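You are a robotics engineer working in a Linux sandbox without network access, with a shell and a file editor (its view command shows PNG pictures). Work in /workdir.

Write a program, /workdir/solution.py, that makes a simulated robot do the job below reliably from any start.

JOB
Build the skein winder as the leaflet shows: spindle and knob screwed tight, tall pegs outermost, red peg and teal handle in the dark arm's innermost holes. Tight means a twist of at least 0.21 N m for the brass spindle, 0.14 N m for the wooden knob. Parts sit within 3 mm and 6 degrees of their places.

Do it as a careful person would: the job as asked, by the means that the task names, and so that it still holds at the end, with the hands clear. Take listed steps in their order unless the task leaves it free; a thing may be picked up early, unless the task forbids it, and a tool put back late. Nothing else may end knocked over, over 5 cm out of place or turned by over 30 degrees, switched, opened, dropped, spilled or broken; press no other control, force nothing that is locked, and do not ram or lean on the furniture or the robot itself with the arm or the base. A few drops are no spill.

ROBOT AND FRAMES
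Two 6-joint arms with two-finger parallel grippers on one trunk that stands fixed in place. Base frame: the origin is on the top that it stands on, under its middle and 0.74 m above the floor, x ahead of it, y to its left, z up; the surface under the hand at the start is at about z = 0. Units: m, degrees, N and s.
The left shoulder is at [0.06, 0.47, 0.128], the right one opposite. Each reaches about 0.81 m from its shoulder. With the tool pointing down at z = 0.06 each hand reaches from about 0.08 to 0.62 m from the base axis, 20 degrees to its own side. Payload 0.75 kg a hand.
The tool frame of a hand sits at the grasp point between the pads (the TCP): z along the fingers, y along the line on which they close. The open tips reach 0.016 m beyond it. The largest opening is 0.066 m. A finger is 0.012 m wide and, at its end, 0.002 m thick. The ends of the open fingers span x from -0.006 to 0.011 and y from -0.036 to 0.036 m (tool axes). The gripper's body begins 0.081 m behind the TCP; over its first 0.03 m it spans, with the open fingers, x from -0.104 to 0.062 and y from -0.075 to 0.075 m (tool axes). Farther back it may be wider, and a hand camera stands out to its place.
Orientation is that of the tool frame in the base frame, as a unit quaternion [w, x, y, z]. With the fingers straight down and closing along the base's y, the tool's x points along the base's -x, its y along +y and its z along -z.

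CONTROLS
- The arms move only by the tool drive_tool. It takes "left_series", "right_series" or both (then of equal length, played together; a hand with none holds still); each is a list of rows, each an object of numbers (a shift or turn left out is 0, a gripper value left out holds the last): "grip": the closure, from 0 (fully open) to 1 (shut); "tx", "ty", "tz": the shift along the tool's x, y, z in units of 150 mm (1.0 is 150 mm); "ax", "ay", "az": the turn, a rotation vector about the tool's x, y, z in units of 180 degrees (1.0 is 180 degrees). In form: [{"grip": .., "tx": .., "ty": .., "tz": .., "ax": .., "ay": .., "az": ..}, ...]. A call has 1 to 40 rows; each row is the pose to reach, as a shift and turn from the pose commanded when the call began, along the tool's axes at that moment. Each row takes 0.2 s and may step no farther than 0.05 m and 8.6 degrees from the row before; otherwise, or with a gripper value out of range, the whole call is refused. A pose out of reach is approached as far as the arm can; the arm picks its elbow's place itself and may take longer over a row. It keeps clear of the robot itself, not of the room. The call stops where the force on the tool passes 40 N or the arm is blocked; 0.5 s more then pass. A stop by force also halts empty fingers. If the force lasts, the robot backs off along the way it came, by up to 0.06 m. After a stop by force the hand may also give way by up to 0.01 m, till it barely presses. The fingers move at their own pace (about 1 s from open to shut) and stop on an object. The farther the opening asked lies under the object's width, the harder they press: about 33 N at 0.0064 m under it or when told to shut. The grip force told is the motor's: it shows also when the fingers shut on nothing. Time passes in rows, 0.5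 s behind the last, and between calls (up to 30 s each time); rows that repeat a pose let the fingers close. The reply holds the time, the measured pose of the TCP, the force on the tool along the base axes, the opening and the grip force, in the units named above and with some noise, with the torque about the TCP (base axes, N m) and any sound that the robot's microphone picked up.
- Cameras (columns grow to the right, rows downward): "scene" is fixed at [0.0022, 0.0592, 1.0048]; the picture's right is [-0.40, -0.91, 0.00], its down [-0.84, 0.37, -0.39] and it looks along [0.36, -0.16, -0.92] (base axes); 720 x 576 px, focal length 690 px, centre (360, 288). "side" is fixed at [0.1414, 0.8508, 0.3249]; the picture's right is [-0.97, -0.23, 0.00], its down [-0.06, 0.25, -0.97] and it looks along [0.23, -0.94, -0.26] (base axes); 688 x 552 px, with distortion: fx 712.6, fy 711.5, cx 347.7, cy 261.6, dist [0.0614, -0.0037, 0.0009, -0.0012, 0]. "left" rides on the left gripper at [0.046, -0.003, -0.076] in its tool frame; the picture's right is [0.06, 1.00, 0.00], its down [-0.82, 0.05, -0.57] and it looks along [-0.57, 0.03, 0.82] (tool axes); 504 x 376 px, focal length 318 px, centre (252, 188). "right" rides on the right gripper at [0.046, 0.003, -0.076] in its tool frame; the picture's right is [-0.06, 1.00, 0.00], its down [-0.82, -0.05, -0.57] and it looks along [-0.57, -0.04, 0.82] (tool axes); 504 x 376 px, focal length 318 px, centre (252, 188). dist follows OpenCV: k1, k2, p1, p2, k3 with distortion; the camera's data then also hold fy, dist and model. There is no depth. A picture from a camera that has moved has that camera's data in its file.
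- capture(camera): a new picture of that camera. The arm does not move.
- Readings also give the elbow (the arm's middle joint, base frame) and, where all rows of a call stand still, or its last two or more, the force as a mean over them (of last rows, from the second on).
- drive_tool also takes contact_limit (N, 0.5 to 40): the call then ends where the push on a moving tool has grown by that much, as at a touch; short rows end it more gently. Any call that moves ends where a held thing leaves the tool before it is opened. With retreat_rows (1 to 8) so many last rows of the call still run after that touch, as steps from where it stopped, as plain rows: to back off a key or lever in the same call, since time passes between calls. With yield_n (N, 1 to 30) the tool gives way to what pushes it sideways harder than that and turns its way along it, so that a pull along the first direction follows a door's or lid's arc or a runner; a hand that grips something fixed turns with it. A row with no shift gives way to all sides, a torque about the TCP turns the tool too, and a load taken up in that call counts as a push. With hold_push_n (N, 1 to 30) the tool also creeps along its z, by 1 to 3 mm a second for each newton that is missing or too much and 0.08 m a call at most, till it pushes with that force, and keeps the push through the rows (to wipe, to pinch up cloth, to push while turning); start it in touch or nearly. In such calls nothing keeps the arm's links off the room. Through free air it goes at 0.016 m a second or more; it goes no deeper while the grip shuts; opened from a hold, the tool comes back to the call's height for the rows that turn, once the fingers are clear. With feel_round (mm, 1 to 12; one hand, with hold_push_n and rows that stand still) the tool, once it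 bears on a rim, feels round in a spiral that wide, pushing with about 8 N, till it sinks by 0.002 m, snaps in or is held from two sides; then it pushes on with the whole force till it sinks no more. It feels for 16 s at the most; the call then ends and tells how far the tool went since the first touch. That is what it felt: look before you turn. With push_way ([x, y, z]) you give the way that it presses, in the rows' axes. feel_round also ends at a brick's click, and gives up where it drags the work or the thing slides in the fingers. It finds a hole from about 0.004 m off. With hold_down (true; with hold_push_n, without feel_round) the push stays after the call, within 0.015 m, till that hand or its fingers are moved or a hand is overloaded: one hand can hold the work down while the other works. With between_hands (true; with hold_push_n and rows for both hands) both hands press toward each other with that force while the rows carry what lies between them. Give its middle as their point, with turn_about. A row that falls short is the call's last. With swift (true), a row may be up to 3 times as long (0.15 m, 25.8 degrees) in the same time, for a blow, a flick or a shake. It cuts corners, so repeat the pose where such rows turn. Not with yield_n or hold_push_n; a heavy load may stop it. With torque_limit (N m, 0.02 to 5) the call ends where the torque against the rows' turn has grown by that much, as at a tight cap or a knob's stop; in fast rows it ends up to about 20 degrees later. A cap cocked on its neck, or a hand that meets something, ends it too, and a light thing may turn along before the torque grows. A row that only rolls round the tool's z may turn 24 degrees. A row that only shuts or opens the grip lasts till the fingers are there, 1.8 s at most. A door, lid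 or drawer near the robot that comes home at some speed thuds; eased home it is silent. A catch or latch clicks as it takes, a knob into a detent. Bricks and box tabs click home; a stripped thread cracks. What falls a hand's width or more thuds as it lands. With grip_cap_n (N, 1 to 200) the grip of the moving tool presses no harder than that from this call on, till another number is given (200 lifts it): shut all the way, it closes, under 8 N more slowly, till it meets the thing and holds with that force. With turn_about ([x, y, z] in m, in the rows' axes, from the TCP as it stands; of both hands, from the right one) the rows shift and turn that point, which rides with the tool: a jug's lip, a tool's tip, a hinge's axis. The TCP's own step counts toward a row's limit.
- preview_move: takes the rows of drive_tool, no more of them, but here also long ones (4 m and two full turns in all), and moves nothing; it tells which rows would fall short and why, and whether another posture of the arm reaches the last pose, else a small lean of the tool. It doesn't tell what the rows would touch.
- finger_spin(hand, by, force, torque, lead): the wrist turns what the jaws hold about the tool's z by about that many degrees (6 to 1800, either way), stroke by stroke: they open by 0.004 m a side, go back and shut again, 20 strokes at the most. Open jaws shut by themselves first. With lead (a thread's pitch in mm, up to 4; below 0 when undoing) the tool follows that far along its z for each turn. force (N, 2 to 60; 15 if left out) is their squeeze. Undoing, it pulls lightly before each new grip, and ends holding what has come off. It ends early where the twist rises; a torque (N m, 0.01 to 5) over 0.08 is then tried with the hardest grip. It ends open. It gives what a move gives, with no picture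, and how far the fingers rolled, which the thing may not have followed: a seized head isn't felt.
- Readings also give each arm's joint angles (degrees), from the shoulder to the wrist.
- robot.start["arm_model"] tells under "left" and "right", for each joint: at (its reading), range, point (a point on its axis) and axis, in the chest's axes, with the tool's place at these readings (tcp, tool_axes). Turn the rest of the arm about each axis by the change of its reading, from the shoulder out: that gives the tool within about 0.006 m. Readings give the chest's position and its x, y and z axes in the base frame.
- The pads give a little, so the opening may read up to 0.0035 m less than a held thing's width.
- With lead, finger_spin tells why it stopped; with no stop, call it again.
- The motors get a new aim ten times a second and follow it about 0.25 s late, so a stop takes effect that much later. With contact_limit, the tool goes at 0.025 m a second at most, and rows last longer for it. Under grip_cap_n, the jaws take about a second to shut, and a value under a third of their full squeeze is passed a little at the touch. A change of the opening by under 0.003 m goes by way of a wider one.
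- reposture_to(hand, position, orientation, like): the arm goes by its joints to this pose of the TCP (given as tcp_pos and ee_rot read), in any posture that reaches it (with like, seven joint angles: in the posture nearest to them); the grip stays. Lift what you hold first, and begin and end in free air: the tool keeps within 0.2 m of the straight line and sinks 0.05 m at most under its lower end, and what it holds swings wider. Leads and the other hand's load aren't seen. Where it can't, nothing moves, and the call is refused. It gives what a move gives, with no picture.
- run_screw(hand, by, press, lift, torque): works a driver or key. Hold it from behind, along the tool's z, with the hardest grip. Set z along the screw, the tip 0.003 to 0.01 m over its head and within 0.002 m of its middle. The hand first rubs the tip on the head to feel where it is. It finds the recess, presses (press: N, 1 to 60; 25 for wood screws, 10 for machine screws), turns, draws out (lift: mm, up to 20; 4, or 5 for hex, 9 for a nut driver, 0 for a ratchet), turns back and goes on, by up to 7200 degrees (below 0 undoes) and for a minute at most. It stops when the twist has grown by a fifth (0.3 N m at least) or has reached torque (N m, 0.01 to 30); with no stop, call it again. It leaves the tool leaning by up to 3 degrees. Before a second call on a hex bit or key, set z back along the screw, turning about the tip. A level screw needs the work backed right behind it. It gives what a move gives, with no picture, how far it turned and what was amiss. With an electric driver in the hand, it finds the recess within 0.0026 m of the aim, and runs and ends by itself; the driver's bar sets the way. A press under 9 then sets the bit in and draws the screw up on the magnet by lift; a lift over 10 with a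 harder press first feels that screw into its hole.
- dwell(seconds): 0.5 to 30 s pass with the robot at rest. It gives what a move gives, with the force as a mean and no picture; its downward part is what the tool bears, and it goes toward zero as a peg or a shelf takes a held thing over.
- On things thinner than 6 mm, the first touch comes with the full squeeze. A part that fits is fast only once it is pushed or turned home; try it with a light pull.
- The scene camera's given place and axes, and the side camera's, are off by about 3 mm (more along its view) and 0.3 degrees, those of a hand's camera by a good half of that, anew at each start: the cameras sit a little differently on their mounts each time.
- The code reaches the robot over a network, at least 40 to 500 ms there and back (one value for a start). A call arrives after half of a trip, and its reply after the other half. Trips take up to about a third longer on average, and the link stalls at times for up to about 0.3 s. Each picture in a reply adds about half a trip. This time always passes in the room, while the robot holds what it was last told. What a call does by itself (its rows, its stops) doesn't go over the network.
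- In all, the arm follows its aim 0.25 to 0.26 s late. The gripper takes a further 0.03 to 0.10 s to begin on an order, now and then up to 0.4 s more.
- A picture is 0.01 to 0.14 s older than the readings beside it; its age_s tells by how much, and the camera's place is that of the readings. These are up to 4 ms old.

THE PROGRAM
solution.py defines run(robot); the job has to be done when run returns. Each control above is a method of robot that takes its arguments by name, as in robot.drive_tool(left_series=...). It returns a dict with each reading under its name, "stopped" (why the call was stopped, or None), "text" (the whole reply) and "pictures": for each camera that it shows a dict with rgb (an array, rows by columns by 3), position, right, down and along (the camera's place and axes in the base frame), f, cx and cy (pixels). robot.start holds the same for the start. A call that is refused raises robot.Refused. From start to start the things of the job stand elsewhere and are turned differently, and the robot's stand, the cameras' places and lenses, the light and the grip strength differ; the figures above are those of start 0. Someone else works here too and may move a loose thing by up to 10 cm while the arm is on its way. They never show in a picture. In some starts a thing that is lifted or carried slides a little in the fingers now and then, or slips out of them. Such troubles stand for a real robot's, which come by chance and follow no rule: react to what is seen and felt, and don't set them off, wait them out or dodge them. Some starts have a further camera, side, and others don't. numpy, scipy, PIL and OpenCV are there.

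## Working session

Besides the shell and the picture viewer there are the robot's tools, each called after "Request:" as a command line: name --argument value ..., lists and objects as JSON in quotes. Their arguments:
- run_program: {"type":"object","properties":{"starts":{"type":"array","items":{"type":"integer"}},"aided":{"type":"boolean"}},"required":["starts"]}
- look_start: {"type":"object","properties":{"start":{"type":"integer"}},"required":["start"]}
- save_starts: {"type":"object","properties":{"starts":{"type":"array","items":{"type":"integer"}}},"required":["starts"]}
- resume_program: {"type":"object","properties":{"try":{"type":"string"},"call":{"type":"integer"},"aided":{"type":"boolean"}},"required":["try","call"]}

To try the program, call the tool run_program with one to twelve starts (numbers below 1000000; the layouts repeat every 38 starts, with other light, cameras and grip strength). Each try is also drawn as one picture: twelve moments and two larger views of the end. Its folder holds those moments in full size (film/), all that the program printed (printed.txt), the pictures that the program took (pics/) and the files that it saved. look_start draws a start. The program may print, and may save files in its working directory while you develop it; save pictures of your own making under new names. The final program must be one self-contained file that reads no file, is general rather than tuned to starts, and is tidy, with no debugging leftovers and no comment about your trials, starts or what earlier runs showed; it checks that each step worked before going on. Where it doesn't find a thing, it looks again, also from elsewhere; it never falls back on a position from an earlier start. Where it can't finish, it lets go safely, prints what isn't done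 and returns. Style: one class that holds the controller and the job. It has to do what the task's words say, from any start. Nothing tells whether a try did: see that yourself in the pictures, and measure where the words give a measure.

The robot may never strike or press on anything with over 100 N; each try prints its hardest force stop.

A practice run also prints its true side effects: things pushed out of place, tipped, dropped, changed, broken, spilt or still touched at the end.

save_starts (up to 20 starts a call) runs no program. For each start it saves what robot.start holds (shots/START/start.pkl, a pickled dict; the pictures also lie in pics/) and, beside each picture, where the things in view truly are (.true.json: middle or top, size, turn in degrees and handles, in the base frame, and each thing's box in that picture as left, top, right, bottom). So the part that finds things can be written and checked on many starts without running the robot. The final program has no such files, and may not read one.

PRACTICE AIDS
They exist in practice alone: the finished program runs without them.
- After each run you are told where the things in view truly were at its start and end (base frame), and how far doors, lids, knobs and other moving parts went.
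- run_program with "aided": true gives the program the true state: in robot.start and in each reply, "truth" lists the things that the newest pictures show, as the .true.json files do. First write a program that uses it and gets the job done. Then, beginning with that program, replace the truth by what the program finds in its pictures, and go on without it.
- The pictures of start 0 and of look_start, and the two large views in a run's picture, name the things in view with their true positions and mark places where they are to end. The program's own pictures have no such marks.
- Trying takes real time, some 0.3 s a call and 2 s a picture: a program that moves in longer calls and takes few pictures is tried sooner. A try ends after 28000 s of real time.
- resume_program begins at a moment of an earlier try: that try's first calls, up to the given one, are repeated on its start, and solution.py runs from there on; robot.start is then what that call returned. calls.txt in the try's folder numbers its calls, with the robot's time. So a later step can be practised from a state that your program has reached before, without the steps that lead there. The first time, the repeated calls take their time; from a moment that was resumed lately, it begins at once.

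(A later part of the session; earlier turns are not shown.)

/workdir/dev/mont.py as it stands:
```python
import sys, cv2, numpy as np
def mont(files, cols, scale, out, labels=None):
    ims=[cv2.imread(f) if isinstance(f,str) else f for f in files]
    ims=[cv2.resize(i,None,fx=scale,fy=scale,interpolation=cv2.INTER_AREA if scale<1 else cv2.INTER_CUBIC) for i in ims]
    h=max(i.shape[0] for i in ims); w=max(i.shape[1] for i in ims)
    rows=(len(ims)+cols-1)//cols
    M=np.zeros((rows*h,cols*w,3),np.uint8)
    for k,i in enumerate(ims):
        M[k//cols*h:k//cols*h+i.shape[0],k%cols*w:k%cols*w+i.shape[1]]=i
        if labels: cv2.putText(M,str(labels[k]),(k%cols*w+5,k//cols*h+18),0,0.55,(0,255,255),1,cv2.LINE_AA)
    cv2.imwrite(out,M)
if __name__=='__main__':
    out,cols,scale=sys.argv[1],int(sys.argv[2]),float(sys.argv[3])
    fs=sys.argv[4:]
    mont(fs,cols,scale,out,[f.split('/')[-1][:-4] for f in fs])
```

View /workdir/dev/m0.png

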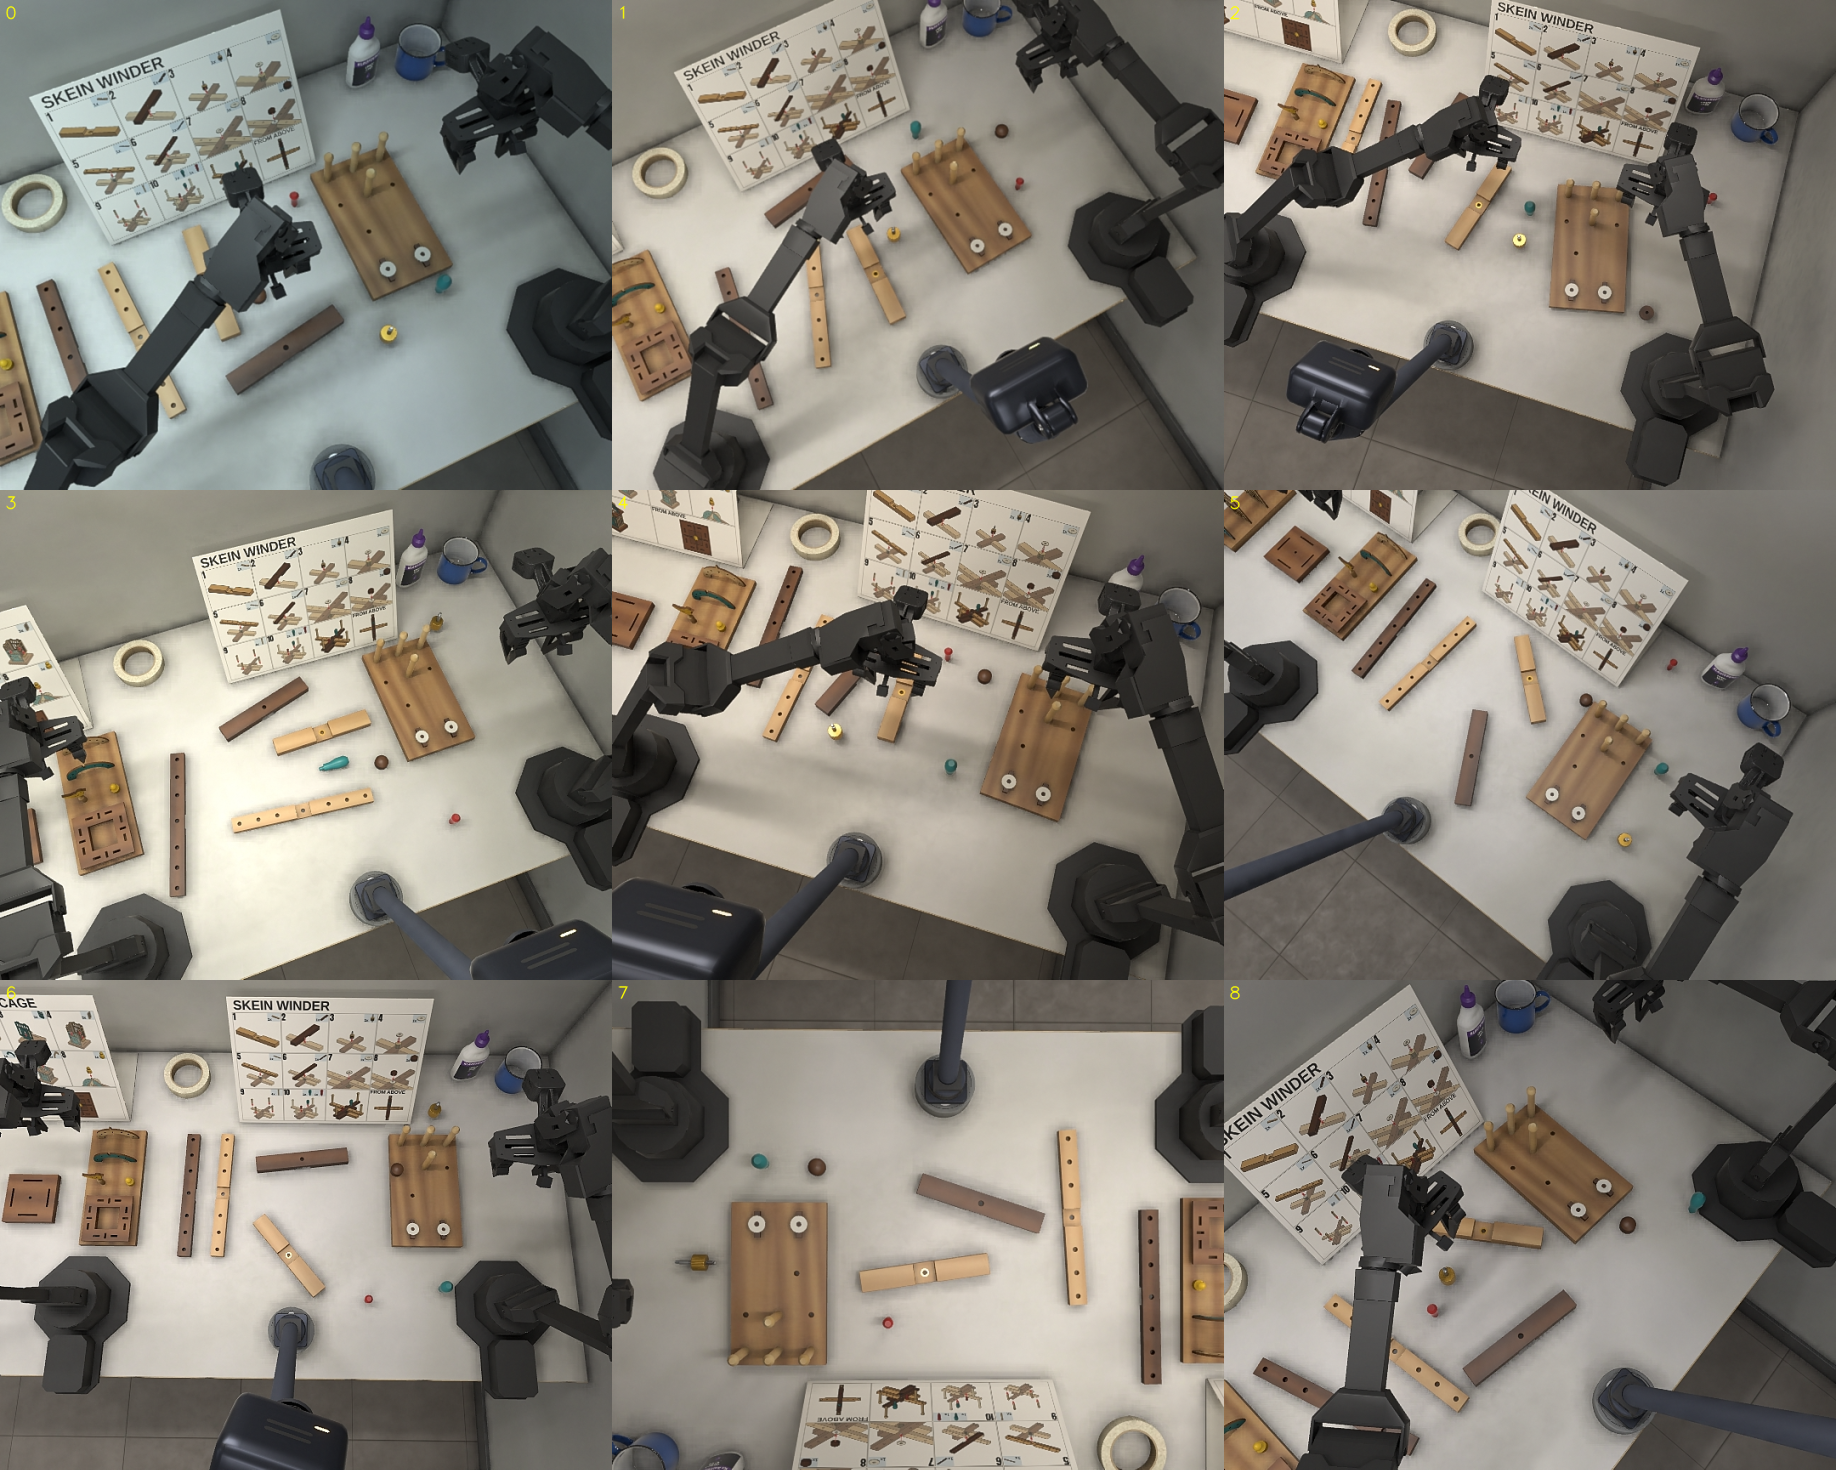

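```bash
cd /workdir/dev; cat > lay2.py <<'E'
import json,pickle,numpy as np
def truth(s):
    T={}
    import glob
    for f in glob.glob(f'/workdir/shots/{s}/pics/*.true.json'):
        for t in json.load(open(f))['things']:
            T[(t['name'],tuple(t['centre']))]=t
    return list(T.values())
if __name__=='__main__':
  for s in range(38):
    T=truth(s)
    out=[]
    for n in ['red peg','teal handle','brass spindle','wooden knob']:
        for t in T:
            if t['name']==n: out.append(f"{n[:5]} {t['centre'][0]:.2f},{t['centre'][1]:.2f} z{t['foot_top_z'][0]*1000:.0f}-{t['foot_top_z'][1]*1000:.0f} t{t['tilt']}")
    odd=[(t['name'],t['tilt']) for t in T if t['tilt']>0 and t['name'] not in ['red peg','teal handle','brass spindle','wooden knob']]
    pb=[(t['centre'][:2],t['yaw']) for t in T if t['name']=='peg board']
    print(s,' | '.join(out),odd,pb)
  names={}
  for s in range(38):
    for t in truth(s): names.setdefault(t['name'],[]).append(t['centre']+t['size'])
  for n,v in names.items():
    v=np.array(v); print(n,len(v),v.min(0),v.max(0))
E
python3 lay2.py
```

```text
0 red p 0.47,-0.13 z0-48 t0 | teal  0.21,-0.29 z0-67 t0 | brass 0.17,-0.17 z0-69 t0 | woode 0.34,0.01 z0-20 t0 [] [([0.381, -0.258], -90.0)]
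1 red p 0.27,-0.34 z0-48 t0 | teal  0.48,-0.21 z0-67 t0 | brass 0.30,-0.05 z0-69 t0 | woode 0.40,-0.39 z0-20 t0 [] [([0.291, -0.225], -88.0)]
2 red p 0.47,-0.45 z0-48 t0 | teal  0.33,-0.07 z0-67 t0 | brass 0.26,-0.07 z0-69 t0 | woode 0.19,-0.38 z0-20 t180 [] [([0.293, -0.224], -77.0)]
3 red p 0.09,-0.21 z0-48 t0 | teal  0.29,-0.02 z-8-30 t82 | brass 0.54,-0.38 z0-69 t0 | woode 0.26,-0.12 z0-20 t0 [] []
4 red p 0.46,-0.06 z0-48 t0 | teal  0.22,-0.12 z0-67 t0 | brass 0.23,0.12 z0-69 t0 | woode 0.44,-0.14 z0-20 t0 [] [([0.324, -0.284], -95.0)]
5 red p 0.65,-0.27 z0-48 t0 | teal  0.42,-0.38 z0-67 t0 | brass 0.25,-0.40 z0-69 t0 | woode 0.47,-0.16 z0-20 t0 [] []
6 red p 0.07,-0.17 z0-48 t0 | teal  0.10,-0.34 z0-67 t0 | brass 0.53,-0.34 z0-69 t0 | woode 0.37,-0.24 z18-38 t0 [] []
7 red p 0.40,-0.10 z0-48 t0 | teal  0.13,-0.30 z0-67 t0 | brass 0.30,-0.42 z-5-32 t90 | woode 0.14,-0.22 z0-20 t0 [] []
8 red p 0.34,0.10 z0-48 t0 | teal  0.12,-0.36 z0-67 t0 | brass 0.36,0.04 z0-69 t0 | woode 0.19,-0.26 z0-20 t0 [] [([0.371, -0.254], -94.0)]
9 red p 0.52,-0.26 z0-48 t0 | teal  0.41,-0.02 z0-67 t0 | brass 0.29,-0.08 z-6-33 t90 | woode 0.14,-0.20 z0-20 t0 [] []
10 red p 0.36,0.16 z0-48 t0 | teal  0.38,-0.01 z0-67 t0 | brass 0.06,-0.11 z0-69 t0 | woode 0.44,-0.13 z0-20 t0 [] []
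11 red p 0.52,-0.01 z0-48 t0 | teal  0.53,-0.33 z0-67 t0 | brass 0.32,0.06 z0-69 t0 | woode 0.20,-0.26 z0-20 t0 [] [([0.349, -0.298], -103.0)]
12 red p 0.49,-0.01 z0-48 t0 | teal  0.40,-0.36 z0-67 t0 | brass 0.47,-0.12 z0-69 t0 | woode 0.34,-0.24 z18-38 t0 [] [([0.374, -0.279], -83.0)]
13 red p 0.15,-0.21 z0-48 t0 | teal  0.39,-0.01 z0-67 t0 | brass 0.43,-0.38 z0-69 t0 | woode 0.20,-0.03 z0-20 t0 [] []
14 red p 0.50,-0.11 z0-48 t0 | teal  0.11,-0.08 z0-67 t0 | brass 0.24,0.07 z0-69 t0 | woode 0.45,-0.20 z0-20 t0 [] [([0.381, -0.293], -91.0)]
15 red p 0.35,-0.47 z0-48 t0 | teal  0.42,-0.44 z0-67 t0 | brass 0.29,-0.18 z0-69 t0 | woode 0.56,-0.37 z0-20 t0 [] []
16 red p 0.29,-0.14 z0-48 t0 | teal  0.28,-0.07 z0-67 t0 | brass 0.25,0.05 z0-69 t0 | woode 0.22,-0.21 z0-20 t0 [] [([0.387, -0.271], -88.0)]
17 red p 0.57,-0.40 z0-48 t0 | teal  0.29,-0.08 z0-67 t0 | brass 0.34,0.06 z0-69 t0 | woode 0.21,0.17 z0-20 t0 [] [([0.36, -0.289], -87.0)]
18 red p 0.04,-0.16 z0-48 t0 | teal  0.55,-0.30 z0-67 t0 | brass 0.39,-0.42 z0-69 t0 | woode 0.24,-0.16 z0-20 t0 [] []
19 red p 0.26,-0.41 z-6-20 t86 | teal  0.26,-0.05 z0-67 t0 | brass 0.60,-0.34 z0-69 t0 | woode 0.20,-0.12 z0-20 t0 [] []
20 red p 0.25,-0.12 z0-48 t0 | teal  0.12,-0.33 z0-67 t0 | brass 0.50,-0.32 z0-69 t0 | woode 0.15,-0.26 z0-20 t0 [] [([0.325, -0.24], -91.0)]
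21 red p 0.34,-0.43 z0-48 t0 | teal  0.53,-0.40 z0-67 t0 | brass 0.18,-0.18 z0-69 t0 | woode 0.50,-0.03 z0-20 t0 [] []
22 red p 0.54,-0.32 z0-48 t0 | teal  0.44,-0.45 z0-67 t0 | brass 0.09,-0.30 z0-69 t0 | woode 0.26,-0.07 z0-20 t0 [] []
23 red p 0.33,-0.09 z0-48 t0 | teal  0.32,-0.43 z0-67 t0 | brass 0.51,-0.36 z0-69 t0 | woode 0.17,-0.17 z0-20 t0 [] []
24 red p 0.23,0.02 z0-48 t0 | teal  0.17,-0.17 z0-67 t0 | brass 0.44,-0.36 z0-69 t0 | woode 0.59,-0.33 z0-20 t0 [] []
25 red p 0.34,0.00 z0-48 t0 | teal  0.26,-0.04 z0-67 t0 | brass 0.31,-0.07 z0-69 t0 | woode 0.43,-0.39 z0-20 t0 [] [([0.37, -0.267], -91.0)]
26 red p 0.24,-0.11 z0-48 t0 | teal  0.53,-0.38 z0-67 t0 | brass 0.37,-0.38 z0-69 t0 | woode 0.43,-0.04 z0-20 t0 [] [([0.354, -0.238], -81.0)]
27 red p 0.30,-0.06 z0-48 t0 | teal  0.63,-0.33 z0-67 t0 | brass 0.41,-0.02 z0-69 t0 | woode 0.21,-0.27 z0-20 t0 [] [([0.39, -0.215], -92.0)]
28 red p 0.24,-0.40 z0-48 t0 | teal  0.58,-0.33 z0-67 t0 | brass 0.44,-0.11 z0-69 t0 | woode 0.44,-0.38 z0-20 t0 [] []
29 red p 0.42,0.10 z0-48 t0 | teal  0.45,-0.17 z0-67 t0 | brass 0.36,-0.39 z0-69 t0 | woode 0.27,-0.39 z0-20 t0 [] []
30 red p 0.45,-0.38 z0-48 t0 | teal  0.39,-0.15 z0-67 t0 | brass 0.40,0.03 z0-69 t0 | woode 0.34,-0.07 z0-20 t0 [] []
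31 red p 0.33,-0.44 z0-48 t0 | teal  0.51,-0.31 z0-67 t0 | brass 0.40,-0.05 z0-69 t0 | woode 0.51,-0.18 z0-20 t0 [] []
32 red p 0.21,-0.13 z0-48 t0 | teal  0.15,-0.10 z0-67 t0 | brass 0.57,-0.38 z0-69 t0 | woode 0.34,-0.46 z0-20 t0 [] []
33 red p 0.45,-0.05 z0-48 t0 | teal  0.26,-0.39 z0-67 t0 | brass 0.51,-0.06 z0-69 t0 | woode 0.24,-0.30 z18-38 t0 [] [([0.295, -0.288], -77.0)]
34 red p 0.39,-0.38 z0-48 t0 | teal  0.45,-0.06 z0-67 t0 | brass 0.26,-0.40 z-5-32 t90 | woode 0.14,-0.31 z0-20 t0 [] []
35 red p 0.22,-0.22 z0-48 t0 | teal  0.14,-0.19 z0-67 t0 | brass 0.36,-0.12 z0-69 t0 | woode 0.25,-0.11 z0-20 t0 [] [([0.384, -0.273], -90.0)]
36 red p 0.56,-0.37 z0-48 t0 | teal  0.34,0.04 z0-67 t0 | brass 0.45,0.07 z0-69 t0 | woode 0.20,-0.04 z0-20 t0 [] [([0.348, -0.262], -88.0)]
37 red p 0.18,-0.05 z0-48 t0 | teal  0.27,-0.09 z0-67 t0 | brass 0.19,-0.26 z0-69 t0 | woode 0.29,-0.42 z0-20 t180 [] []
winder foot 38 [ 0.17  -0.126  0.01   0.22   0.036  0.02 ] [0.463 0.078 0.01  0.22  0.036 0.02 ]
cross foot 38 [ 0.169 -0.04   0.01   0.22   0.036  0.02 ] [0.485 0.172 0.01  0.22  0.036 0.02 ]
nylon washer 76 [ 0.138 -0.361  0.028  0.028  0.028  0.003] [ 0.29  -0.177  0.028  0.028  0.028  0.003]
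pale arm 38 [0.188 0.075 0.008 0.3   0.03  0.016] [0.418 0.363 0.008 0.3   0.03  0.016]
dark arm 38 [0.161 0.22  0.008 0.3   0.03  0.016] [0.437 0.366 0.008 0.3   0.03  0.016]
tall peg 152 [ 0.291 -0.4    0.057  0.018  0.018  0.099] [ 0.504 -0.145  0.057  0.018  0.018  0.099]
red peg 38 [ 0.037 -0.472  0.007  0.018  0.018  0.048] [0.652 0.164 0.024 0.018 0.018 0.048]
teal handle 38 [ 0.096 -0.45   0.011  0.024  0.024  0.067] [0.627 0.035 0.034 0.024 0.024 0.067]
brass spindle 38 [ 0.055 -0.421  0.014  0.028  0.027  0.069] [0.605 0.117 0.034 0.028 0.027 0.069]
wooden knob 38 [ 0.136 -0.457  0.01   0.03   0.03   0.02 ] [0.587 0.165 0.028 0.03  0.03  0.02 ]
peg board 17 [ 0.291 -0.298  0.013  0.16   0.275  0.026] [ 0.39  -0.215  0.013  0.16   0.275  0.026]
skein winder leaflet 12 [ 0.595 -0.107  0.133  0.42   0.193  0.265] [0.649 0.009 0.133 0.42  0.193 0.265]
yellow bird 21 [0.338 0.403 0.04  0.048 0.012 0.069] [0.388 0.503 0.04  0.048 0.012 0.069]
slotted arch 21 [0.393 0.377 0.035 0.1   0.004 0.053] [0.443 0.477 0.035 0.1   0.004 0.053]
enamel mug 1 [ 0.668 -0.503  0.04   0.118  0.086  0.08 ] [ 0.668 -0.503  0.04   0.118  0.086  0.08 ]
glue bottle 4 [ 0.693 -0.373  0.088  0.066  0.042  0.175] [ 0.693 -0.373  0.088  0.066  0.042  0.175]
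```

View /workdir/dev/m9.png

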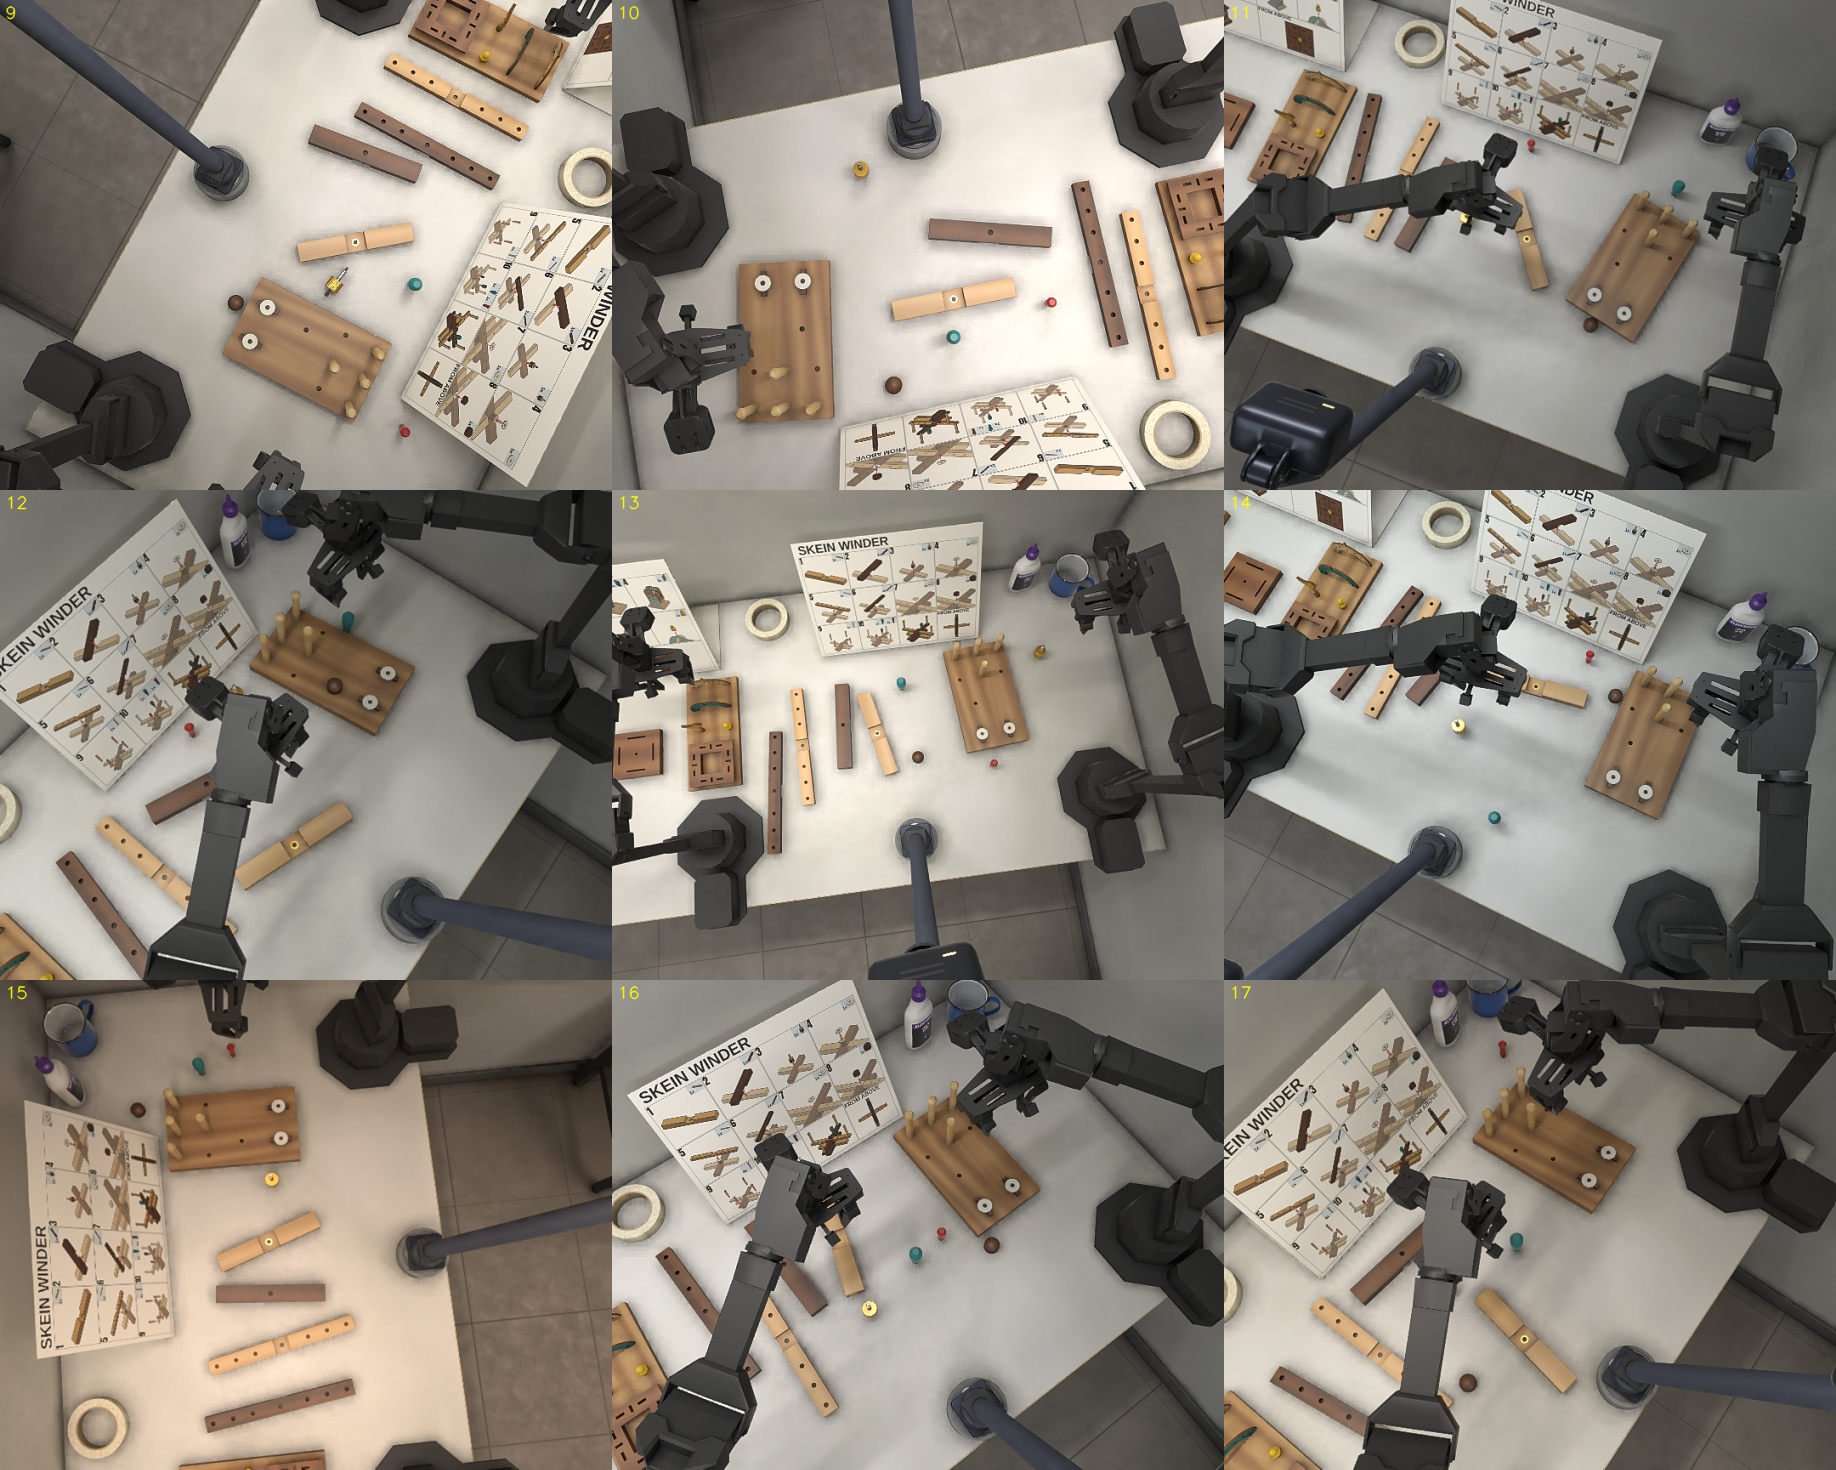

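View /workdir/dev/m27.png

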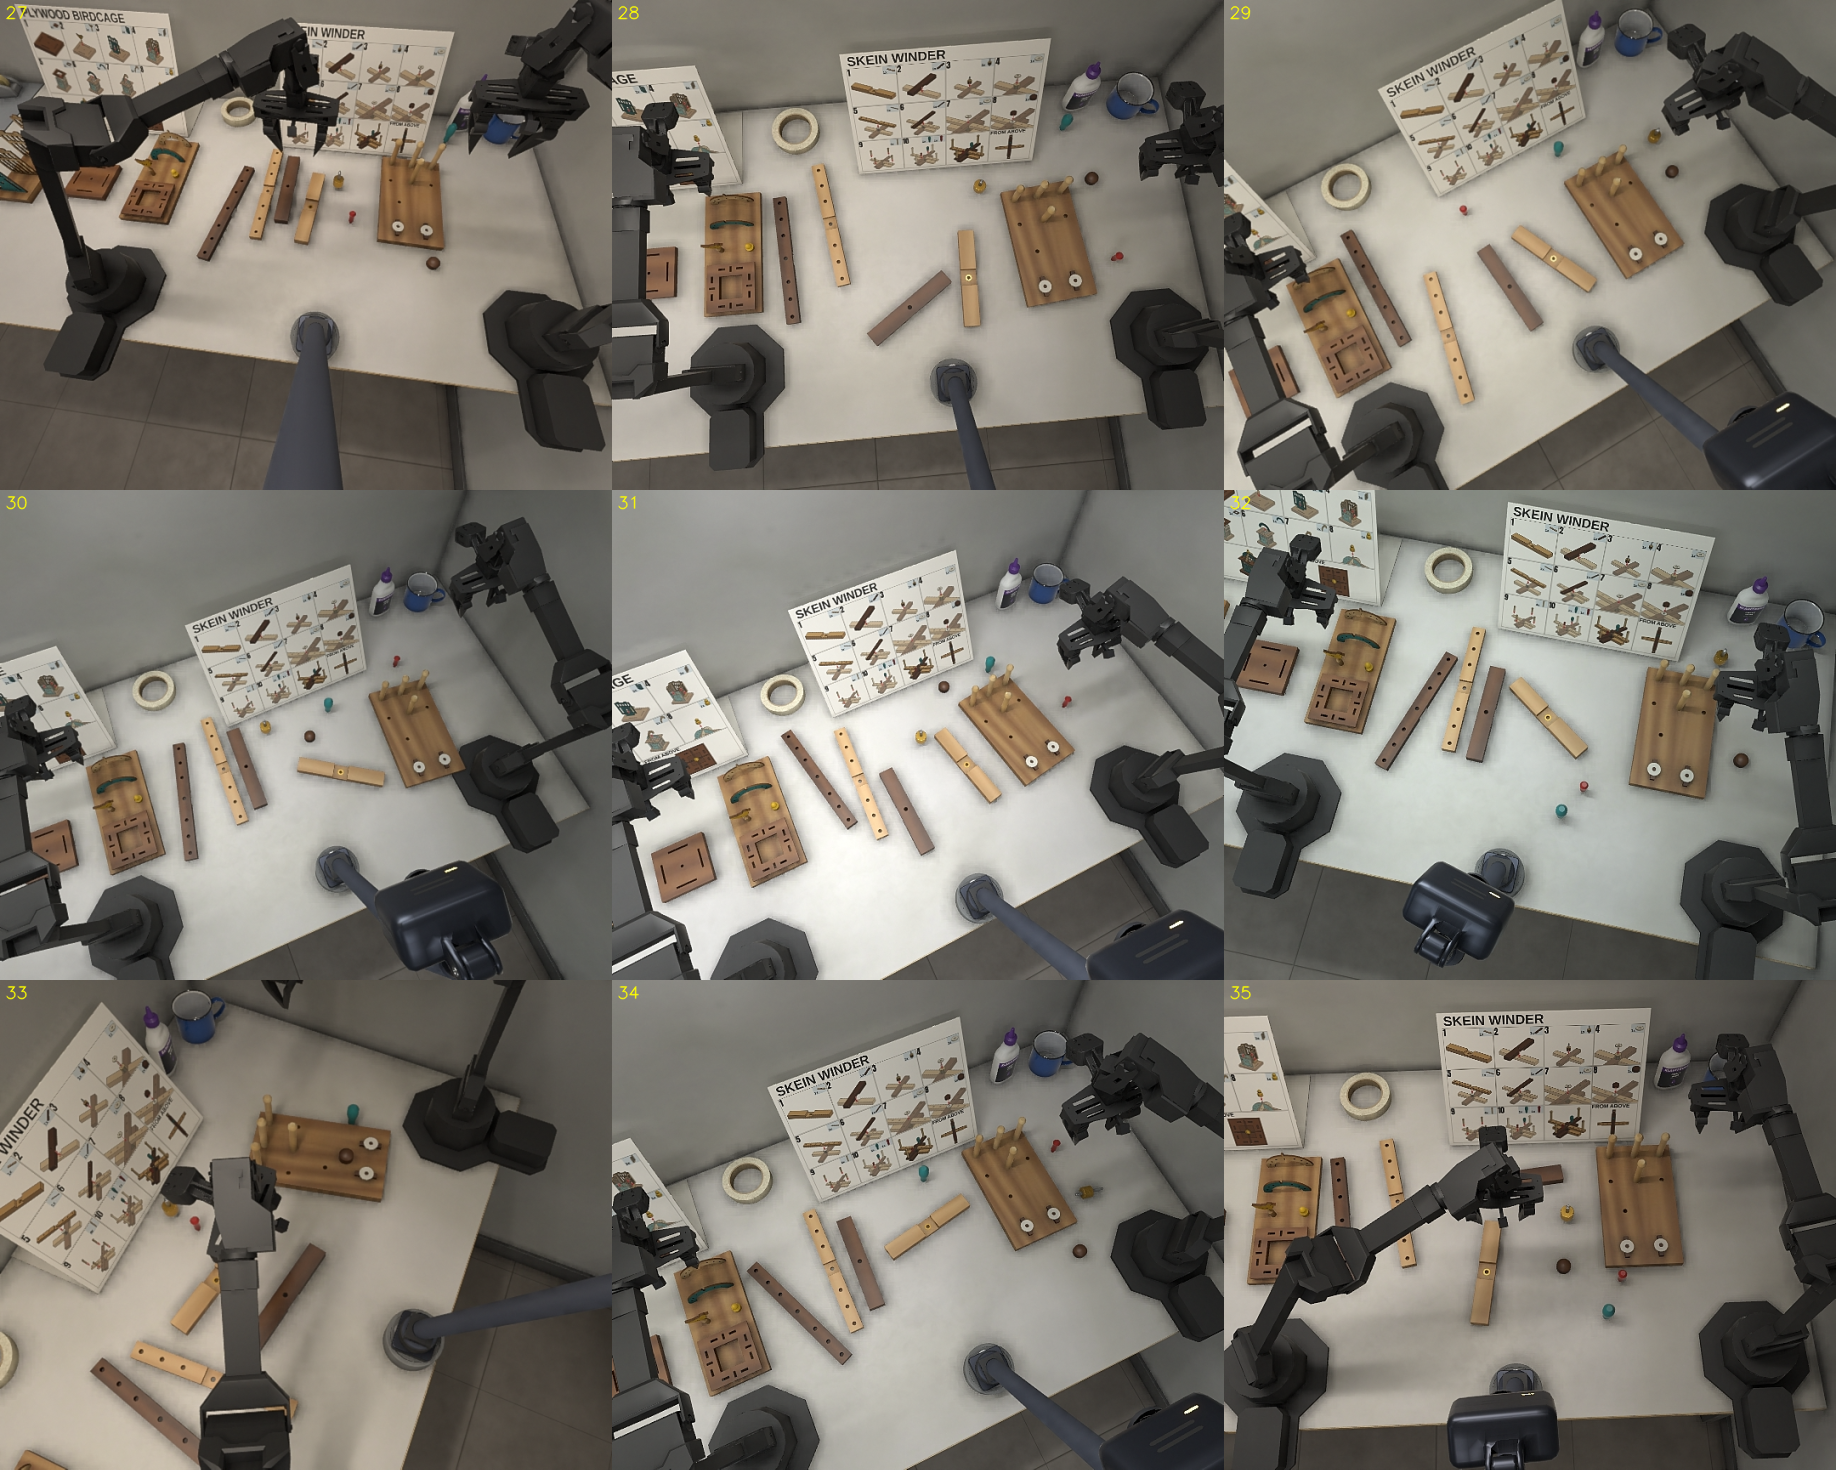

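```bash
cd /workdir; cat > dev/base0.py <<'E'
import numpy as np, cv2, os, pickle, time
from scipy.spatial.transform import Rotation as Rot
np.set_printoptions(precision=4,suppress=True,linewidth=200)
def q2R(q): return Rot.from_quat([q[1],q[2],q[3],q[0]]).as_matrix()
def rv(R): return Rot.from_matrix(R).as_rotvec()
def Rv(v): return Rot.from_rotvec(v).as_matrix()
DOWN=np.diag([-1.,1,-1])
def down(yaw=0,pitch=0):
    return Rv([0,0,np.radians(yaw)])@Rv([0,-np.radians(pitch),0])@DOWN
class B:
    def __init__(s,robot):
        s.r=robot; s.last=robot.start
        s.cmd={h:s.pose(h) for h in('left','right')}
        s.log=[]
    def pose(s,h): return np.array(s.last[h+'_tcp_pos']),q2R(s.last[h+'_ee_rot'])
    def rows(s,h,p,R,step=0.03,astep=8,grip=None,hold=0):
        p0,R0=s.cmd[h]
        d=R0.T@(np.array(p)-p0); w=rv(R0.T@R)
        n=max(1,int(np.ceil(max(np.linalg.norm(d)/step,np.degrees(np.linalg.norm(w))/astep))))
        rows=[]
        for k in list(range(1,n+1))+[n]*hold:
            a=d*k/n/0.15; b=w*k/n/np.pi
            r=dict(tx=a[0],ty=a[1],tz=a[2],ax=b[0],ay=b[1],az=b[2])
            if grip is not None: r['grip']=grip
            rows.append({k:float(v) for k,v in r.items()})
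        return rows
    def go(s,h,p,R=None,step=0.03,astep=8,grip=None,hold=0,v=True,**kw):
        if R is None: R=s.cmd[h][1]
        rows=s.rows(h,p,R,step,astep,grip,hold)
        s.last=s.r.drive_tool(**{h+'_series':rows},**kw)
        s.cmd[h]=(np.array(p,float),R)
        if v: s.show(h)
        return s.last
    def show(s,h):
        m=s.pose(h); c=s.cmd[h]
        print(f"t{s.last['t']:.1f} {h} cmd",c[0],'err mm',(m[0]-c[0])*1000,'deg',np.degrees(rv(m[1]@c[1].T)).round(2),'F',s.last[h+'_ft_force'],'T',s.last[h+'_ft_torque'],'w',s.last[h+'_gripper_width'],s.last[h+'_finger_force'],'stop',s.last['stopped'],list(s.last.get('pictures',{})))
    def cap(s,c,tag=''):
        r=s.r.capture(camera=c)
        s.log.append((tag,c,{k:v for k,v in r.items()}))
        return r
    def save(s):
        pickle.dump(s.log,open('log.pkl','wb'))
E
cat dev/base0.py > solution.py; cat >> solution.py <<'E'
def run(robot):
    print(os.getcwd(), os.path.exists('/workdir/dev/base0.py'), [m for m in dir(robot) if not m.startswith('_')])
    b=B(robot)
    r=b.go('left',b.cmd['left'][0],hold=2)
    print(r['text'])
    r=b.cap('scene'); print(r['text']); print(r.keys())
    # leaflet: plane through (0.545,y,0) leaning back
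    n=np.array([-0.81,0,0.59]); up=np.array([0.59,0,0.81])
    R=down(0,19)
    for (y,u) in [(0.14,0.21),(0.14,0.09),(0.01,0.09),(0.01,0.21),(-0.12,0.21),(-0.12,0.09)]:
        c=np.array([0.54,y,0])+up*u+n*0.20
        p=c-R@np.array([0.046,-0.003,-0.076])
        b.go('left',p,R)
        b.cap('left')
    b.save()
E
```

```text
(no output)
```

Request:
run_program --starts '[0]' --aided true

```text
start 0: the program ran to its end; ended at 16 s after 14 calls; force stops 0; side effects: none; picture: runs/003_start0/film.png
truly, at the start (base frame, m): winder foot middle [0.393, 0.073, 0.01], turned 178.0 degrees; cross foot middle [0.226, -0.002, 0.01], turned -79.0 degrees; nylon washer middle [0.28, -0.223, 0.028], turned -90.0 degrees; nylon washer middle [0.28, -0.293, 0.028], turned -90.0 degrees; pale arm middle [0.347, 0.219, 0.008], turned -173.0 degrees; dark arm middle [0.36, 0.337, 0.008], turned -177.0 degrees; tall peg middle [0.493, -0.203, 0.057], turned -90.0 degrees; tall peg middle [0.493, -0.258, 0.057], turned -90.0 degrees; tall peg middle [0.493, -0.313, 0.057], turned -90.0 degrees; tall peg middle [0.433, -0.258, 0.057], turned -90.0 degrees; red peg middle [0.475, -0.127, 0.024], turned -28.0 degrees; teal handle middle [0.213, -0.294, 0.034], turned 7.0 degrees; brass spindle middle [0.174, -0.169, 0.034], turned 167.0 degrees; wooden knob middle [0.335, 0.005, 0.01], turned 71.0 degrees; peg board middle [0.381, -0.258, 0.013], turned -90.0 degrees; skein winder leaflet middle [0.635, 0.009, 0.133], turned -89.0 degrees
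truly, at the end (base frame, m): winder foot middle [0.393, 0.073, 0.01], turned 178.0 degrees; cross foot middle [0.226, -0.002, 0.01], turned -79.0 degrees; nylon washer middle [0.28, -0.223, 0.028], turned -90.0 degrees; nylon washer middle [0.28, -0.293, 0.028], turned -90.0 degrees; pale arm middle [0.347, 0.219, 0.008], turned -173.0 degrees; dark arm middle [0.36, 0.337, 0.008], turned -177.0 degrees; tall peg middle [0.493, -0.203, 0.057], turned -90.0 degrees; tall peg middle [0.493, -0.258, 0.057], turned -90.0 degrees; tall peg middle [0.493, -0.313, 0.057], turned -90.0 degrees; tall peg middle [0.433, -0.258, 0.057], turned -90.0 degrees; red peg middle [0.475, -0.127, 0.024], turned -28.0 degrees; teal handle middle [0.213, -0.294, 0.034], turned 7.0 degrees; brass spindle middle [0.174, -0.169, 0.034], turned 167.0 degrees; wooden knob middle [0.335, 0.005, 0.01], turned 71.0 degrees; peg board middle [0.381, -0.258, 0.013], turned -90.0 degrees; skein winder leaflet middle [0.635, 0.009, 0.133], turned -89.0 degrees
/workdir/runs/003_start0 True ['Refused', 'start']
t1.4 left cmd [0.2883 0.0001 0.213 ] err mm [-0.2 -0.1  0.9] deg [-0.11  0.11  0.  ] F [-5.3, 10.0, -5.2] T [-0.1, -0.12, 0.02] w 0.0657 0.0 stop None []
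t: 1.4
left_tcp_pos: [0.2881, -0.0, 0.2139]
left_ee_rot: [-0.004, 0.003, 1.0, 0.007]
left_ft_force: [-5.3, 10.0, -5.2]
left_mean force: [-4.85, 9.73, -5.44]
left_ft_torque: [-0.1, -0.12, 0.02]
left_gripper_width: 0.0657
left_finger_force: 0.0
left_joint angles: [64.1, 41.3, 0.0, 29.3, 0.1, 110.3, 63.7]
left_elbow: [0.1665, 0.2516, 0.3153]
right_tcp_pos: [0.3136, -0.3503, 0.2758]
right_ee_rot: [-0.004, -0.001, 1.0, -0.004]
right_ft_force: [-0.5, -0.2, 0.1]
right_mean force: [-0.01, -0.07, -0.15]
right_ft_torque: [0.04, -0.04, 0.05]
right_gripper_width: 0.066
right_finger_force: 0.0
right_joint angles: [25.4, -13.9, 0.0, 95.8, -0.2, 98.8, 25.2]
right_elbow: [0.047, -0.4756, 0.4328]
left joints allow a turn about the tool's z of: [230.0, -110.0]
chest position: [0.0001, -0.0, 0.128]
chest axes: [[1.0, 0.0, 0.0], [0.0, 1.0, 0.0], [0.0, 0.0, 1.0]]
taken
dict_keys(['stopped', 'text', 'taken', 'truth', 'pictures'])
t4.6 left cmd [0.5701 0.143  0.2312] err mm [-76.937  -35.7     -5.9167] deg [-0.3   5.67  0.41] F [-6.4, 5.4, -1.8] T [-0.15, -0.07, -0.03] w 0.0657 0.1 stop None []
t7.1 left cmd [0.4993 0.143  0.134 ] err mm [-85.037  -39.8     -4.9167] deg [ 0.26  6.03 -0.19] F [7.8, -8.2, 0.3] T [0.08, 0.16, 0.02] w 0.0657 0.0 stop None []
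t9.6 left cmd [0.4993 0.013  0.134 ] err mm [-84.437  -22.6      0.6833] deg [ 0.4   5.67 -0.28] F [-2.0, 4.2, 0.4] T [-0.09, 0.03, -0.03] w 0.0657 0.1 stop None []
t11.2 left cmd [0.5701 0.013  0.2312] err mm [-154.237   -23.9    -104.9167] deg [ 0.75  5.9  -0.34] F [1.4, -2.0, -3.0] T [0.12, 0.14, -0.02] w 0.0657 0.1 stop None []
t12.8 left cmd [ 0.5701 -0.117   0.2312] err mm [-154.337   106.2    -104.9167] deg [ 0.75  5.9  -0.34] F [0.5, -2.2, -2.9] T [0.12, 0.11, -0.01] w 0.0657 0.1 stop None []
t15.2 left cmd [ 0.4993 -0.117   0.134 ] err mm [-165.537   107.1     -99.2167] deg [ 1.19  5.9  -0.15] F [5.6, -12.1, -2.4] T [0.11, 0.13, 0.04] w 0.0657 0.0 stop None []
```

```bash
cd /workdir; ls runs/003_start0 runs/003_start0/pics; cat runs/003_start0/calls.txt | cut -c1-200; cd dev; python3 - <<'E'
from mont import *
import glob
fs=sorted(glob.glob('../runs/003_start0/pics/*left.png'))[1:]
ims=[cv2.rotate(cv2.imread(f),cv2.ROTATE_180) for f in fs]
mont(ims[:4],2,1.6,'v.png')
E
```

```text
runs/003_start0:
calls.txt
film
film.png
log.pkl
pics
printed.txt
solution.py

runs/003_start0/pics:
000_left.json
000_left.png
000_right.json
000_right.png
000_scene.json
000_scene.png
000_side.json
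000_side.png
002_scene.json
002_scene.png
004_left.json
004_left.png
007_left.json
007_left.png
009_left.json
009_left.png
011_left.json
011_left.png
014_left.json
014_left.png
016_left.json
016_left.png
1 1.4 s drive_tool
2 1.8 s capture
3 4.6 s drive_tool
4 5.0 s capture
5 7.1 s drive_tool
6 7.4 s capture
7 9.6 s drive_tool
8 10.0 s capture
9 11.2 s drive_tool
10 11.6 s capture
11 12.8 s drive_tool
12 13.1 s capture
13 15.2 s drive_tool
14 15.6 s capture
```

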